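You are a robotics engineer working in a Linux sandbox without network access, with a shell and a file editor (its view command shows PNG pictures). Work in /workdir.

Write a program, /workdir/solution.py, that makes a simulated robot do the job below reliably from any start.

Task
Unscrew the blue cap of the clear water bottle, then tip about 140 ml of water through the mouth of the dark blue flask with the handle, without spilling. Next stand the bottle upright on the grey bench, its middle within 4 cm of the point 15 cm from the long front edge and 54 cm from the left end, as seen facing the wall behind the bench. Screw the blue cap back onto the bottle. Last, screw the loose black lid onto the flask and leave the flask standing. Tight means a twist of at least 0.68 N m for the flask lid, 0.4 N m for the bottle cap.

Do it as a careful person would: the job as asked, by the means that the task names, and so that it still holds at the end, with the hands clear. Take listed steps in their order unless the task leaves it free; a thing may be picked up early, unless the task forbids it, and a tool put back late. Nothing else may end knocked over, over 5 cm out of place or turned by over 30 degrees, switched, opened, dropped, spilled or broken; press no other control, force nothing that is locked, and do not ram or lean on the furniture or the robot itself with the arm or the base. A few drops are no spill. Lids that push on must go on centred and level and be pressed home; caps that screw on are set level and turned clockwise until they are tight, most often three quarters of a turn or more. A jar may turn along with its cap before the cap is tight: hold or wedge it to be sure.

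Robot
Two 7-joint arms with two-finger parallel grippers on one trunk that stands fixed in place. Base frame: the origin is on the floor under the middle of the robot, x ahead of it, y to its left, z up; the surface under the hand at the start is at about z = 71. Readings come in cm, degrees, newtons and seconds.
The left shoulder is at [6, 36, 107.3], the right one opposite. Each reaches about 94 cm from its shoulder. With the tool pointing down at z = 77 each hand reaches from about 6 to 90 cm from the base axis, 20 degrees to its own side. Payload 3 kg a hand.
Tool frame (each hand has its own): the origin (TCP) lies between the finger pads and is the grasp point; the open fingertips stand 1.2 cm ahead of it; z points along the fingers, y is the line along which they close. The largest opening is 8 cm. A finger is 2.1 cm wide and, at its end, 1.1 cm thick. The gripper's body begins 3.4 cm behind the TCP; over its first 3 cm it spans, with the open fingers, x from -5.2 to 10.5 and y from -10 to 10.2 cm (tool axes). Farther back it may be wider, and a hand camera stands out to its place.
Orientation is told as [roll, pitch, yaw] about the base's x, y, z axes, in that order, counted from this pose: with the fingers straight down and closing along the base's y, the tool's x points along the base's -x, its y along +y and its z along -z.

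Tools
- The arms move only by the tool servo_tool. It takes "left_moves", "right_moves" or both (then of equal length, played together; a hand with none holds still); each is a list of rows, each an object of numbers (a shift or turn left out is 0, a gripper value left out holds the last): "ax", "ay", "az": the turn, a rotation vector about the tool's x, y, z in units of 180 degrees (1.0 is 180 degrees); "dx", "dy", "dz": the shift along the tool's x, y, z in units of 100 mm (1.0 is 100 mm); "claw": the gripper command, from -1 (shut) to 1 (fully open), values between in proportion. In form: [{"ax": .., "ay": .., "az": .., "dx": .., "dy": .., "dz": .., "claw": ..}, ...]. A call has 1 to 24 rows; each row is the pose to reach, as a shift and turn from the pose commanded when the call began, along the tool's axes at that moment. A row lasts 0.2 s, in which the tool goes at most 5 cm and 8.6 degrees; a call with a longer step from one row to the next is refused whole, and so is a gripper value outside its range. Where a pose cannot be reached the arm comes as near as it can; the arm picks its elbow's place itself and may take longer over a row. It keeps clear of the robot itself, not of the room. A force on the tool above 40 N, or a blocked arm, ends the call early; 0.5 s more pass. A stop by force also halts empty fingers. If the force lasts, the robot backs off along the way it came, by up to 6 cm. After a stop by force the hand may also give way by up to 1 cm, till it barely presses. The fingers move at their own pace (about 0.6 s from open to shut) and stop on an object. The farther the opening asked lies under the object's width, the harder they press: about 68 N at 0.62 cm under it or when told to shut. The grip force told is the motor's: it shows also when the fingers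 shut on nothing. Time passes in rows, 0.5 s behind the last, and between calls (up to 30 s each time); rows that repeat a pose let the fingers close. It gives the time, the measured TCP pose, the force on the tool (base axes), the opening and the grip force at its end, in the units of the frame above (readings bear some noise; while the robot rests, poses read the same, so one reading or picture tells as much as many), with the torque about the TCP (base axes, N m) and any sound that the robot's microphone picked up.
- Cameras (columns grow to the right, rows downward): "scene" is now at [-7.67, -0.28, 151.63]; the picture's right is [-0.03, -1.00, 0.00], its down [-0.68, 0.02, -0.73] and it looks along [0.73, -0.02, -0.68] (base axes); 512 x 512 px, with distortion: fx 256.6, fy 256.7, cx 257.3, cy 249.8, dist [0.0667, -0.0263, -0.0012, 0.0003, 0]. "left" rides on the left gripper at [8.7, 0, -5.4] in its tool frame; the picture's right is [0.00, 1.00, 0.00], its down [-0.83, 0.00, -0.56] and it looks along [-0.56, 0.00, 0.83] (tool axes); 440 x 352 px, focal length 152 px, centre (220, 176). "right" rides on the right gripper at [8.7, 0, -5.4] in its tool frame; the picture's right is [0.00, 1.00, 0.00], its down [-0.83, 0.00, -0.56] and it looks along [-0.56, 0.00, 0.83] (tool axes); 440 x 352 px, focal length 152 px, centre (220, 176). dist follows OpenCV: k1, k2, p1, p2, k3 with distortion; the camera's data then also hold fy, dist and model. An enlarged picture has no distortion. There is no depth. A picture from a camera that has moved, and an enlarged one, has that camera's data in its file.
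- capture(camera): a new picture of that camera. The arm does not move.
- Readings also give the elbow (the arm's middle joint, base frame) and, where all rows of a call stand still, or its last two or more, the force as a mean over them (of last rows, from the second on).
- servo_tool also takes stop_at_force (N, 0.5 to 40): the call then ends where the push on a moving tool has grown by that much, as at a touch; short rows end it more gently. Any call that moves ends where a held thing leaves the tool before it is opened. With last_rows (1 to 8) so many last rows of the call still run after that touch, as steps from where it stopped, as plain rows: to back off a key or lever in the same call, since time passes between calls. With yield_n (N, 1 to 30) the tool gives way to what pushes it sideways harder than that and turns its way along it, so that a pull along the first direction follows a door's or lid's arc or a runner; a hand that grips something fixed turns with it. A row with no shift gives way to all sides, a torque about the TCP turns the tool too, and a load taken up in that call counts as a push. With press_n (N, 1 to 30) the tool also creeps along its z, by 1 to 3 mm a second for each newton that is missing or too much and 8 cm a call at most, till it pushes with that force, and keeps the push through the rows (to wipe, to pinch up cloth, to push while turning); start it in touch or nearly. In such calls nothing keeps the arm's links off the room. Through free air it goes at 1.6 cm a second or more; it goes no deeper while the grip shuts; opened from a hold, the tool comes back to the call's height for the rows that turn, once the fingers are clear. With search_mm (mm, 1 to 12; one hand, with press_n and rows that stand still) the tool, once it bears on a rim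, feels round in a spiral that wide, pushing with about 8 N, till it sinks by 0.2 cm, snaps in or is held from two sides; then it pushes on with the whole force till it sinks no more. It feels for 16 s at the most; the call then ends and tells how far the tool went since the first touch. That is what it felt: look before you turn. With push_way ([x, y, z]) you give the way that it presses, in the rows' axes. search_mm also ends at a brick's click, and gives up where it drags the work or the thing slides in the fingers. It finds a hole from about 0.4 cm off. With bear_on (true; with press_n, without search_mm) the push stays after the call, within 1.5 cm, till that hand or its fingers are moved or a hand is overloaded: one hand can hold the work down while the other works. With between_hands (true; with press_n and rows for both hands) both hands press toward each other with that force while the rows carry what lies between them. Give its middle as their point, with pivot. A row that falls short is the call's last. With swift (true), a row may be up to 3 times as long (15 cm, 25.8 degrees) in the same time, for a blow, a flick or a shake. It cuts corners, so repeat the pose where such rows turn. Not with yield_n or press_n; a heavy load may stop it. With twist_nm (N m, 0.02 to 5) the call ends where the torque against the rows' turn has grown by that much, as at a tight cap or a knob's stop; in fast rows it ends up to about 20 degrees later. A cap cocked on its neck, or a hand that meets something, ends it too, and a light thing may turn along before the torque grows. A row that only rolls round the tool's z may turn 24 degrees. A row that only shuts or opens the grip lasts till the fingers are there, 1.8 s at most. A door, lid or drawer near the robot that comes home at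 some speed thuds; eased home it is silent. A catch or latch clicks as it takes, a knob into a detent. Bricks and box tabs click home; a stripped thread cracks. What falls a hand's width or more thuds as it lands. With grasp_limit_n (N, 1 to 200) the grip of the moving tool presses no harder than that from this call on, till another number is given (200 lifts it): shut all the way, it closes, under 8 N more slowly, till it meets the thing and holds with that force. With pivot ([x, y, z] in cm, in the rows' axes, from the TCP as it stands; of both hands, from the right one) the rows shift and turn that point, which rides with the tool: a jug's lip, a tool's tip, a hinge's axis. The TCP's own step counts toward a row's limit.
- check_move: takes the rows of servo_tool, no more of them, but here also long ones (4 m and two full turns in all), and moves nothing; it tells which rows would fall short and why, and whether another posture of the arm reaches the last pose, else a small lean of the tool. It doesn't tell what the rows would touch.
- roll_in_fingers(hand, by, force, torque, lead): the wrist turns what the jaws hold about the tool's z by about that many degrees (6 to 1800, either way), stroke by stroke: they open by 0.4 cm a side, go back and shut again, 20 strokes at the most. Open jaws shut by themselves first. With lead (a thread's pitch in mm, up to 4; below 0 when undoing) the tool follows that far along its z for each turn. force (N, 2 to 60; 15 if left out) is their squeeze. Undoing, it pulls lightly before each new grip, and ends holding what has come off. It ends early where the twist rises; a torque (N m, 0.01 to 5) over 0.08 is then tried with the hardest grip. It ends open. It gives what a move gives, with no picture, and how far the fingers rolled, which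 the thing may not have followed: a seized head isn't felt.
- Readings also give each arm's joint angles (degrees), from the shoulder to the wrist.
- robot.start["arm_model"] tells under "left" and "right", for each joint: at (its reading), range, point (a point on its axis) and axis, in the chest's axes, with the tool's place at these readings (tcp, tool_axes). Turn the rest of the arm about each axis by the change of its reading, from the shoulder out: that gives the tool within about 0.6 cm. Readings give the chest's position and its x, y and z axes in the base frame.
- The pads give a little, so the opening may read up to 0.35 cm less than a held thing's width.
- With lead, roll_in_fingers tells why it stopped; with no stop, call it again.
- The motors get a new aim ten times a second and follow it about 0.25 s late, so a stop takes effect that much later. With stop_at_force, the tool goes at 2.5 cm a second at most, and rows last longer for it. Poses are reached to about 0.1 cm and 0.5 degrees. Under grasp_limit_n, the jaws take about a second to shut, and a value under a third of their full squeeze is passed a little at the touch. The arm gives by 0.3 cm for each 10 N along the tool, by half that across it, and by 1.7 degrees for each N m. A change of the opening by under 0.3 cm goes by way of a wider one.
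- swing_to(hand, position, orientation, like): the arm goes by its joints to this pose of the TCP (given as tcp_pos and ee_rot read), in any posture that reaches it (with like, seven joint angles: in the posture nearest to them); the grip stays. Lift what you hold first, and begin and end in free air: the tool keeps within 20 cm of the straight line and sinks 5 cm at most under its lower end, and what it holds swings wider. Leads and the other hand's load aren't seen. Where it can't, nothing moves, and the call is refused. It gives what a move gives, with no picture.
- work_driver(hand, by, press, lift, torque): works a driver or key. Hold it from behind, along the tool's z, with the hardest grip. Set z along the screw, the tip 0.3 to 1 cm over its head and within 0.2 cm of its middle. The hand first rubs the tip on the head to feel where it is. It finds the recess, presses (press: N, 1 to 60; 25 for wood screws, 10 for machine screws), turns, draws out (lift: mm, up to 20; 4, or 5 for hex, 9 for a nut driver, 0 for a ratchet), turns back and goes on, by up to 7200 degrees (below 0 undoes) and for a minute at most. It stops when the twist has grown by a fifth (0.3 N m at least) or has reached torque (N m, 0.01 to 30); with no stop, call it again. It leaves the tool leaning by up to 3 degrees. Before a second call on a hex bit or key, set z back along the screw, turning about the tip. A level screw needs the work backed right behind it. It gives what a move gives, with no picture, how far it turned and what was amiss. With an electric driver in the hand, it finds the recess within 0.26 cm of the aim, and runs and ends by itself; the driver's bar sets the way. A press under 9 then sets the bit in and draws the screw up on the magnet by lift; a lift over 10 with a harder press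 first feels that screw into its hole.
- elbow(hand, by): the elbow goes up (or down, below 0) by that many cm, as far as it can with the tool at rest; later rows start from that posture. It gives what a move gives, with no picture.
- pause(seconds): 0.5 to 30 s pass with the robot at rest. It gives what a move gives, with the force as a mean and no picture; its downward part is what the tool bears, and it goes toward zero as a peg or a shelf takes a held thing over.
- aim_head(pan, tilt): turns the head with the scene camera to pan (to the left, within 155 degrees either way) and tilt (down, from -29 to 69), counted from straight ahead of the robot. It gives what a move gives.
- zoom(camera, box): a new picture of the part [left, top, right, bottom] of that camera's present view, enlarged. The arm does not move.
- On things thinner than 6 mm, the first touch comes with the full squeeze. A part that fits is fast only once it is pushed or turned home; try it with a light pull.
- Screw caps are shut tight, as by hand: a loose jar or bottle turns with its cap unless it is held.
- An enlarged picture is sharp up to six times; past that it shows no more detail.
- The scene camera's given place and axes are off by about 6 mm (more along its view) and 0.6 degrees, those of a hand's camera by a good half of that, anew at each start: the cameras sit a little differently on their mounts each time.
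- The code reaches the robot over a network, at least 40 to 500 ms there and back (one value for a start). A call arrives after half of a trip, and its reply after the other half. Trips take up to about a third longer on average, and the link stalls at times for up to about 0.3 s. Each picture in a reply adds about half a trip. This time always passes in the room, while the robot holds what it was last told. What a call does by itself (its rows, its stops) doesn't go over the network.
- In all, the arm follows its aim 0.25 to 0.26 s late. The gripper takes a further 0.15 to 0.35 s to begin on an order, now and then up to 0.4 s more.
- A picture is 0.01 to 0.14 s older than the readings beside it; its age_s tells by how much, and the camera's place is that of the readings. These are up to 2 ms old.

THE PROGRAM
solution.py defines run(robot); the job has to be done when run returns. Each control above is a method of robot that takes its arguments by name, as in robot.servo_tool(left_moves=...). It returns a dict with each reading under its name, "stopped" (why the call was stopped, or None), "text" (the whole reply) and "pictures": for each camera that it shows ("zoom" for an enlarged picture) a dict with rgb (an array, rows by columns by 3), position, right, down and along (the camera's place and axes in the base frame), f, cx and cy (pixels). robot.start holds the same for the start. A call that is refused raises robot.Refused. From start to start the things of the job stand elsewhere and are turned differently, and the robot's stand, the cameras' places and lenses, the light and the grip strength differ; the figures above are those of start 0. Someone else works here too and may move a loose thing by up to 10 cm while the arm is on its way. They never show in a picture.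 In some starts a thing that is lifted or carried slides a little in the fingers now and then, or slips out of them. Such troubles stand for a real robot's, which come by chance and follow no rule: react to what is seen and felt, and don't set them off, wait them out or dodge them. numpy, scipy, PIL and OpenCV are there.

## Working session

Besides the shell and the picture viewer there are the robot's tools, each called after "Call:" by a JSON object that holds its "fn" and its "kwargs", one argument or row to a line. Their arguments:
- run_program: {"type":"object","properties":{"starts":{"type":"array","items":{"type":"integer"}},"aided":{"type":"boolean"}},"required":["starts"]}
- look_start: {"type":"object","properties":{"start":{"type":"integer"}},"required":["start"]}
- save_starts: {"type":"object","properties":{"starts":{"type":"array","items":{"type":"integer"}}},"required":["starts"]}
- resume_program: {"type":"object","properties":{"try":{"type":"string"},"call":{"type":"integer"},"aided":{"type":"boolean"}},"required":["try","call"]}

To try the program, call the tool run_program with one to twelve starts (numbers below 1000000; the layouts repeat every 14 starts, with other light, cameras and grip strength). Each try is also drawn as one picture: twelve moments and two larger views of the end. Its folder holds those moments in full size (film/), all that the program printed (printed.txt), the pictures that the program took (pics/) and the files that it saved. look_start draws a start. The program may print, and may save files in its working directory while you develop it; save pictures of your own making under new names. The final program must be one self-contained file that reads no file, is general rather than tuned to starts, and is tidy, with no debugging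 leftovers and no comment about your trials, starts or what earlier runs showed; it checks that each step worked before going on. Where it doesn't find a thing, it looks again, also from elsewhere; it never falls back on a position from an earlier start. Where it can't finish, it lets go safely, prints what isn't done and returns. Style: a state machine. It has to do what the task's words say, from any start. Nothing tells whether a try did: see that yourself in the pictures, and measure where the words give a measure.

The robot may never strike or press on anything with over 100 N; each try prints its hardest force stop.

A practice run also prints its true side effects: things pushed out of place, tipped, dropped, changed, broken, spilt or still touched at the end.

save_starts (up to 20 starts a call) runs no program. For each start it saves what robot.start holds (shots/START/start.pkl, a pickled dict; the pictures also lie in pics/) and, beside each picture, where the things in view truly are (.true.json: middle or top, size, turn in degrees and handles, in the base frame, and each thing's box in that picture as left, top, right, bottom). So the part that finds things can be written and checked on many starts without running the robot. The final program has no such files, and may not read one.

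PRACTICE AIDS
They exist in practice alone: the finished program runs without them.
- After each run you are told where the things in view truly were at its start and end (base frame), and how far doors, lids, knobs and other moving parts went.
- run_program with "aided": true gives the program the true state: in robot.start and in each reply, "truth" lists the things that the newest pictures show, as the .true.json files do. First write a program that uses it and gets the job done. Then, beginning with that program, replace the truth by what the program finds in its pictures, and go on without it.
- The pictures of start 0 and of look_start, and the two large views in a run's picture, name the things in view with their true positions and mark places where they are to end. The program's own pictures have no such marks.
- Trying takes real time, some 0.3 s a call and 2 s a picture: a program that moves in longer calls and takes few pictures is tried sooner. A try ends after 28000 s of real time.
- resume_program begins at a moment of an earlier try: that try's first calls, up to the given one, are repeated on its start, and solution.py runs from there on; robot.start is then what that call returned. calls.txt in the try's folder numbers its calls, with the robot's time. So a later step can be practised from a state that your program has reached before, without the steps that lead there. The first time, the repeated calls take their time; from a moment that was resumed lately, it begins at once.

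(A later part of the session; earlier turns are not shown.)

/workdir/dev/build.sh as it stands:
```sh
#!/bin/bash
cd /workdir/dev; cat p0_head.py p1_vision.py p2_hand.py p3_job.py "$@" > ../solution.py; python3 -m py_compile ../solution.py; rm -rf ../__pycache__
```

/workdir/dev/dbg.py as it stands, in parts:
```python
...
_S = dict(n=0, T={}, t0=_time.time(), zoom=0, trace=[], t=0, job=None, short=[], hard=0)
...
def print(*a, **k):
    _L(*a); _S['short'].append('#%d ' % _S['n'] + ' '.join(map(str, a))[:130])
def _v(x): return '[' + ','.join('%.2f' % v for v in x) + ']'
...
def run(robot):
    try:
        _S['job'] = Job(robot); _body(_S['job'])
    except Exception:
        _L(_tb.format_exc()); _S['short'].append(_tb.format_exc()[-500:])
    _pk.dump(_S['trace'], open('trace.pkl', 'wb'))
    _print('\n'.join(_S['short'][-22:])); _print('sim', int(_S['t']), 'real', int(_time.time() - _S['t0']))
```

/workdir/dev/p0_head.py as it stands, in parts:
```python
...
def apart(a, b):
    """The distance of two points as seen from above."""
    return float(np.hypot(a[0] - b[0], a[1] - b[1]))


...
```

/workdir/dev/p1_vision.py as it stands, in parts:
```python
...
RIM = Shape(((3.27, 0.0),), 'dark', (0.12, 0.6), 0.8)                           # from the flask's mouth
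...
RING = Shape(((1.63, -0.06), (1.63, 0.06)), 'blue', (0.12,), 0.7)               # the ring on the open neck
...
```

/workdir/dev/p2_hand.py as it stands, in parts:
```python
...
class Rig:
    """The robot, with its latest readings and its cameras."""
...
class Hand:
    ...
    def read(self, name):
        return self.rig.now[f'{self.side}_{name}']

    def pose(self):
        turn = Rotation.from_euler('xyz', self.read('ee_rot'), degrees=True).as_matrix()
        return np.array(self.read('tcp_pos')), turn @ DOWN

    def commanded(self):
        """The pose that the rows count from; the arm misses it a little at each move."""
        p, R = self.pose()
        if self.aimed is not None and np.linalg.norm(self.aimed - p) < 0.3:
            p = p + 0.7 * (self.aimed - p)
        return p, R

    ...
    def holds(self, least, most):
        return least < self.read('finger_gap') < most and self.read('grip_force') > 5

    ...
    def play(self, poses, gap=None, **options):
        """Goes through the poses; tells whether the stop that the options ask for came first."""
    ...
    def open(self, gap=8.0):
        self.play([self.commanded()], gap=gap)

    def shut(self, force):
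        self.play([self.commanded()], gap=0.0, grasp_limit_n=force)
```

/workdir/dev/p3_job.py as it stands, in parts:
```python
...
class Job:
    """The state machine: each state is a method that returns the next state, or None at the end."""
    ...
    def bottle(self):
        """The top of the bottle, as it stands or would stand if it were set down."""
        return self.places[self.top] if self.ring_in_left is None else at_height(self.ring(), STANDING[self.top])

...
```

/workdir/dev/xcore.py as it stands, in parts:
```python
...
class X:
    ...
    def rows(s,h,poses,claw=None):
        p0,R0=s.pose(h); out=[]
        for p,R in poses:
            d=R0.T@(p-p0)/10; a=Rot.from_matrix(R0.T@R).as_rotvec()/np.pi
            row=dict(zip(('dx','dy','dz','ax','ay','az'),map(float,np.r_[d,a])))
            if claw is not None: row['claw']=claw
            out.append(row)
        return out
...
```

```bash
cd /workdir; for s in 300 301 307 305; do echo == $s; awk '/stand_bottle L1 gras/{f=1} f{print} /screw_cap>screw_down/{if(f)exit}' runs/015_start$s/log.txt | grep -E "see|set_on|gras" | cut -c1-215; grep "see bottle" runs/015_start$s/log.txt | tail -2; done
```

```text
== 300
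118 t320 stand_bottle L1 gras=30.0 [56.69,20.81,81.07] az-70 t0.2 F[-0.19,0.04,0.11] T-0.04 g6.10/29 
   119 z39 see open bottle [56.88,20.61,92.57] s0.98 a0.0 
   122 z40 see open bottle [56.83,20.57,92.48] s0.99 a0.0 
   124 z41 see cap [62.20,-11.74,72.62] s1.00 a0.0 
   128 z42 see cap [62.14,-11.71,72.53] s1.00 a0.0 
   130 z43 see cap [62.13,-11.72,72.54] s1.00 a0.0 
132 t340 take_cap>reach_down R1 gras=60.0 [62.14,-11.76,72.52] y113 l0.2 F[0.03,-0.01,0.04] T0.00 g3.11/66 
133 t342 set_cap>set_on R8  [62.00,-11.97,96.99] y114 l0.2 F[0.4,0.7,0.2] T0.01 g3.11/66 
134 t345 set_cap>set_on R10  [56.77,20.56,97.01] y138 l0.2 F[-0.1,-0.1,0.5] T-0.02 g3.11/65 
   135 z44 see cap [56.80,20.65,96.97] s0.99 a0.6  inright [-0.03,-0.09,0.04]
136 t347 set_cap>set_on R3  [56.79,20.52,96.99] y138 l0.2 F[0.4,0.2,0.3] T-0.01 g3.11/66 
137 t349 set_cap>set_on R8 stop=4 [56.87,20.57,95.88] y138 l0.2 F[0.2,-0.8,-0.1] T-0.02 g3.11/66 
   138 z45 see cap [56.84,20.69,95.79] s0.99 a0.6  inright [-0.10,-0.07,0.09]
139 t351 set_cap>set_on R3  [56.83,20.54,95.97] y138 l0.2 F[-0.2,0.0,-0.5] T0.01 g3.11/66 
140 t352 set_cap>set_on R13 stop=4 [56.80,20.60,95.50] y138 l0.2 F[-0.3,0.1,1.4] T0.00 g3.11/66 STOP6 
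141 t358 set_cap>set_on R3 pres=6 sear=4 [56.81,20.41,94.76] y138 l0.1 F[-0.33,0.14,5.04] T0.03 g3.11/66 STOP row 3 (right hand): it sank and bears again, or is held from two sides; the commanded pose is now the mea
142 t359 set_cap>set_on R1  [56.80,20.41,94.76] y138 l0.1 F[-0.03,0.0,0.28] T0.03 g4.60/0 
144 t362 screw_cap>grip_anew R1 gras=200.0 [56.85,20.55,94.51] y138 l0.3 F[-1.31,-0.73,0.36] T-0.03 g3.10/66 
   160 z46 see bottle [56.95,20.51,94.41] s1.00 a0.0 
   233 z62 see bottle [56.81,20.43,94.52] s1.00 a0.0 
== 301
130 t334 stand_bottle L1 gras=30.0 [75.14,19.07,81.01] az-70 t0.2 F[0.27,-0.01,-0.02] T0.00 g6.12/25 
   131 z41 see open bottle [75.19,18.81,92.48] s0.97 a0.0 
   134 z42 see open bottle [75.28,18.82,92.53] s0.97 a0.0 
   136 z43 see cap [80.57,-7.91,72.50] s1.00 a0.0 
   140 z44 see cap [80.58,-7.93,72.49] s1.00 a0.0 
   142 z45 see cap [80.59,-7.94,72.44] s1.00 a0.0 
144 t360 take_cap>reach_down R1 gras=60.0 [80.63,-7.98,72.85] y82 l32.1 F[0.12,0.13,0.0] T0.01 g3.12/59 
145 t362 set_cap>set_on R8  [80.47,-7.84,97.47] y82 l32.0 F[0.7,0.4,0.1] T0.01 g3.12/59 
146 t365 set_cap>set_on R9  [75.01,18.96,97.33] y38 l31.9 F[-0.2,0.5,-0.2] T0.00 g3.12/58 
   147 z46 see cap [75.13,18.96,96.83] s1.00 a1.5  inright [0.18,-0.08,0.47]
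148 t367 set_cap>set_on R3  [75.39,18.70,97.40] y38 l32.2 F[0.3,-0.6,-0.4] T0.00 g3.12/59 
149 t369 set_cap>set_on R8 stop=4 [75.39,18.76,96.36] y39 l32.2 F[0.3,-0.3,0.5] T0.03 g3.12/59 
   150 z47 see cap [75.54,18.76,95.85] s1.00 a1.1  inright [0.17,-0.10,0.49]
151 t371 set_cap>set_on R3  [75.50,18.74,96.40] y38 l32.0 F[0.1,-0.1,-1.3] T0.01 g3.12/58 
152 t373 set_cap>set_on R13 stop=4 [75.35,18.74,95.86] y38 l32.0 F[0.7,0.4,0.0] T0.01 g3.12/59 STOP6 
153 t380 set_cap>set_on R3 pres=6 sear=4 [75.11,18.78,95.10] y38 l32.0 F[-0.04,0.31,5.05] T-0.01 g3.12/59 STOP row 3 (right hand): it sank and bears again, or is held from two sides; the commanded pose is now the me
154 t381 set_cap>set_on R1  [75.10,18.78,95.09] y38 l32.0 F[0.0,0.26,0.06] T0.02 g4.62/0 
158 t388 screw_cap>grip_anew R1 gras=200.0 [75.28,18.80,94.60] y78 l48.0 F[0.01,0.06,-0.12] T-0.03 g3.14/59 
   182 z48 see bottle [75.15,18.64,94.45] s1.00 a0.0 
   259 z66 see bottle [75.16,18.80,94.42] s1.00 a0.0 
== 307
118 t302 stand_bottle L1 gras=30.0 [60.91,19.46,81.08] az-70 t0.1 F[-0.1,0.09,0.11] T-0.02 g5.97/23 
   119 z41 see open bottle [61.05,19.10,92.37] s1.00 a0.0 
   122 z42 see open bottle [61.05,19.09,92.33] s0.97 a0.0 
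   124 z43 see cap [65.08,-10.03,72.31] s1.00 a0.0 
   128 z44 see cap [65.05,-10.00,72.34] s1.00 a0.0 
   130 z45 see cap [64.99,-10.05,72.30] s1.00 a0.0 
132 t325 take_cap>reach_down R1 gras=60.0 [65.01,-10.13,72.72] y90 l20.1 F[0.22,-0.03,0.0] T0.01 g3.11/64 
133 t328 set_cap>set_on R8  [65.11,-10.13,97.23] y90 l20.1 F[-0.5,0.6,-0.3] T-0.01 g3.11/64 
134 t330 set_cap>set_on R9  [60.91,18.99,97.40] y45 l19.9 F[0.8,-0.3,0.5] T0.01 g3.11/64 
   135 z46 see cap [60.87,19.08,96.96] s0.97 a0.2  inright [0.11,0.09,0.43]
136 t332 set_cap>set_on R3  [60.94,19.04,97.40] y45 l19.8 F[-0.2,-0.4,0.8] T0.00 g3.11/64 
137 t335 set_cap>set_on R9 stop=4 [60.96,19.08,96.11] y45 l20.3 F[0.8,-0.1,-0.3] T0.02 g3.11/64 
   138 z47 see cap [60.91,19.19,95.64] s0.97 a0.4  inright [0.12,0.11,0.46]
139 t337 set_cap>set_on R3  [60.96,19.08,96.11] y45 l20.3 F[-0.3,-0.6,-0.4] T0.00 g3.11/63 
140 t339 set_cap>set_on R13 stop=4 [60.97,19.07,95.71] y45 l20.2 F[-0.8,0.4,0.0] T0.01 g3.11/64 STOP6 
141 t344 set_cap>set_on R3 pres=6 sear=4 [61.09,18.83,95.00] y45 l20.4 F[-0.44,0.22,4.91] T-0.01 g3.11/63 STOP row 3 (right hand): it sank and bears again, or is held from two sides; the commanded pose is now the me
142 t345 set_cap>set_on R1  [61.08,18.83,95.00] y45 l20.4 F[0.08,0.18,0.08] T0.01 g4.58/0 
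146 t352 screw_cap>grip_anew R1 gras=200.0 [61.06,19.03,94.36] y135 l0.2 F[-1.41,-0.91,0.24] T0.00 g3.10/63 
   161 z48 see bottle [61.10,19.18,94.18] s1.00 a0.0 
   242 z66 see bottle [61.01,18.93,94.35] s1.00 a0.0 
== 305
115 t273 stand_bottle L1 gras=30.0 [56.97,20.43,81.06] az-70 t0.1 F[-0.27,-0.12,-0.02] T-0.01 g6.14/26 
   116 z40 see open bottle [57.03,20.11,92.55] s1.00 a0.0 
   119 z41 see open bottle [57.01,20.12,92.51] s0.99 a0.0 
   121 z42 see cap [60.16,-11.67,72.51] s1.00 a0.0 
   125 z43 see cap [60.17,-11.71,72.48] s1.00 a0.0 
   127 z44 see cap [60.17,-11.73,72.47] s1.00 a0.0 
129 t294 take_cap>reach_down R1 gras=60.0 [60.40,-11.89,72.53] y114 l0.1 F[0.07,0.19,-0.03] T0.02 g3.12/58 
130 t296 set_cap>set_on R8  [60.31,-11.98,96.95] y114 l0.1 F[0.2,0.6,-0.2] T0.01 g3.12/57 
131 t299 set_cap>set_on R10  [57.22,20.03,97.26] y138 l0.4 F[-0.7,0.0,-0.3] T0.00 g3.12/58 
   132 z45 see cap [56.99,20.20,97.10] s0.94 a0.6  inright [-0.29,0.03,0.16]
133 t301 set_cap>set_on R3  [57.22,19.90,97.32] y138 l0.2 F[-0.3,-0.2,0.0] T-0.02 g3.12/57 
134 t304 set_cap>set_on R9 stop=4 [57.29,19.90,95.96] y138 l0.2 F[0.2,0.0,-0.6] T0.00 g3.12/58 
   135 z46 see cap [57.03,20.12,95.79] s0.96 a1.6  inright [-0.34,0.01,0.17]
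136 t306 set_cap>set_on R3  [57.29,19.91,95.97] y138 l0.2 F[-0.2,0.5,-0.6] T0.00 g3.12/58 
137 t308 set_cap>set_on R13 stop=4 [57.25,19.98,94.74] y138 l0.3 F[-0.7,-0.9,-0.2] T0.00 g3.12/58 STOP10
138 t310 set_cap>set_on R1  [57.26,19.96,94.74] y138 l0.3 F[-0.02,-0.07,-0.12] T-0.01 g4.65/0 
140 t312 screw_cap>grip_anew R1 gras=200.0 [57.13,20.05,94.64] y138 l0.3 F[0.13,0.0,-0.12] T0.01 g3.13/68 
   156 z47 see bottle [57.06,20.10,94.38] s1.00 a0.0 
   247 z70 see bottle [57.02,20.00,94.53] s1.00 a0.0 
```

```bash
cd /workdir/dev; python3 - <<'E'
s=open('p2_hand.py').read()
a="""        self.play([self.commanded()], gap=0.0, grasp_limit_n=force)"""
assert a in s
s=s.replace(a,'''        """Shuts the fingers; whether they hold anything is for holds() to tell."""
        with suppress(Setback):
            self.play([self.commanded()], gap=0.0, grasp_limit_n=force)''')
open('p2_hand.py','w').write(s)
E
cat > inj.py <<'E'

# ======== staged drops (development only)
_LAY = [(65.5,16.9),(55.3,15.5),(51.4,18.8),(61.1,18.4),(49.1,24.4),(66.4,20.5),(60.1,20.2),(68.3,20.7),(54.2,25.0),(46.9,24.2),(63.7,18.1),(48.6,18.7),(54.4,20.8),(53.0,21.6)]
_call2 = Rig.call
def _state():
    w = [f.name for f in _tb.extract_stack() if f.name in Job.__dict__ and f.name != 'run']
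    return w[0] if w else ''
def _inj_call(self, control, **a):
    j = _S['job']
    if control == 'servo_tool' and j and _S.get('plan'):
        st = _state(); side = 'right' if 'right_moves' in a else 'left'; h = self.hands[side]; rows = a[side + '_moves']
        for ev in _S['plan']:
            if ev[0] != st or ev[1] != side or not h.holds(2, 7.5) or 'claw' in rows[0]: continue
            p0, R0 = h.pose(); P = [p0 + R0 @ [r[k] * 10 for k in ('dx', 'dy', 'dz')] for r in rows]
            ks = [k for k, p in enumerate(P) if ev[2](j, p, a)]
            if not ks: continue
            _S['plan'].remove(ev); k = ks[0]; g = min(h.read('finger_gap') + 0.9, 8.0)
            rr = [dict(r) for r in rows[:k + 1]]; rr += [dict(rr[-1]) for _ in range(2)]
            for r in rr[k:]: r['claw'] = g / 4 - 1
            _call2(self, 'servo_tool', **{side + '_moves': rr[:24]}); _call2(self, 'pause', seconds=1.0)
            r = _call2(self, 'servo_tool', **{side + '_moves': [dict(claw=-1.0)]})
            _call2(self, 'capture', camera='right')
            t = _S['T'].get({'cap': 'bottle cap', 'lid': 'flask lid'}.get(st[-3:], 'water bottle' if side == 'left' else 'flask'), {})
            print('STAGED', st, 'at', _v(P[k]), 'gap', r[side + '_finger_gap'], '->', t.get('centre'), t.get('tilt'))
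            r = dict(r); r['stopped'] = 'the held thing left the tool'; return r
    return _call2(self, control, **a)
Rig.call = _inj_call
def _out(d): return ('park_cap', 'right', lambda j, p, a: apart(p, j.bottle()) > d)
def _back(d): return ('set_cap', 'right', lambda j, p, a: apart(p, j.bottle()) < d)
def _lid(d): return ('set_lid', 'right', lambda j, p, a: apart(p, j.places[RIM]) < d)
_lift = ('unscrew_cap', 'right', lambda j, p, a: a.get('stop_at_force') == 6 and p[2] > 96)
_desc = ('park_cap', 'right', lambda j, p, a: p[2] < 88)
_lidup = ('set_lid', 'right', lambda j, p, a: p[2] > 85)
_b1 = ('lift_bottle', 'left', lambda j, p, a: apart(p, j.places[RING]) > 5)
_b2 = ('stand_bottle', 'left', lambda j, p, a: apart(p, j.goal) < 8)
_fl = ('move_flask', 'right', lambda j, p, a: apart(p, j.places[RIM]) > 2)
exec(open('/workdir/dev/plans.py').read()) if False else None
def _body(job):
    t = {t['name']: t for t in job.rig.robot.start['truth']}
    job.survey_done = False
    sv = job.survey
    def survey():
        r = sv(); lay = int(np.argmin([apart(job.bottle(), q) for q in _LAY])); _S['plan'] = list(_PLANS.get(lay, [])); return r
    job.survey = survey
    job.run()
E
sed -i '/^exec(open/d; /job.survey_done/d; /t = {t\[.name.\]: t for t in job.rig.robot.start/d' inj.py
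cat > plan1.py <<'E'
_PLANS = {0: [_lift, _back(12), _lid(0.5)], 1: [_out(2.0), _lidup], 2: [_out(5), _lid(9)], 3: [_out(14), _b2, _lid(5)],
          4: [_fl, _desc, _back(0.5), _lid(2.5)], 5: [_out(8), _b1, _lid(1.3)], 6: [_b1, _back(2.5), _lid(0.5)], 7: [_fl, _back(10), _lid(7)],
          8: [_out(20), _back(5), _lid(3.5)], 9: [_lift, _b2, _back(1.2), _lid(2)], 10: [_out(3.5), _back(0.5), _lid(12)], 11: [_fl, _out(10), _back(7), _lid(1)]}
E
sed -i "s/_S\['short'\]\[-22:\]/_S['short'][-26:]/; s/join(map(str, a))\[:130\]/join(map(str, a))[:105]/" dbg.py; ./build.sh dbg.py inj.py plan1.py
```

```text
(no output)
```

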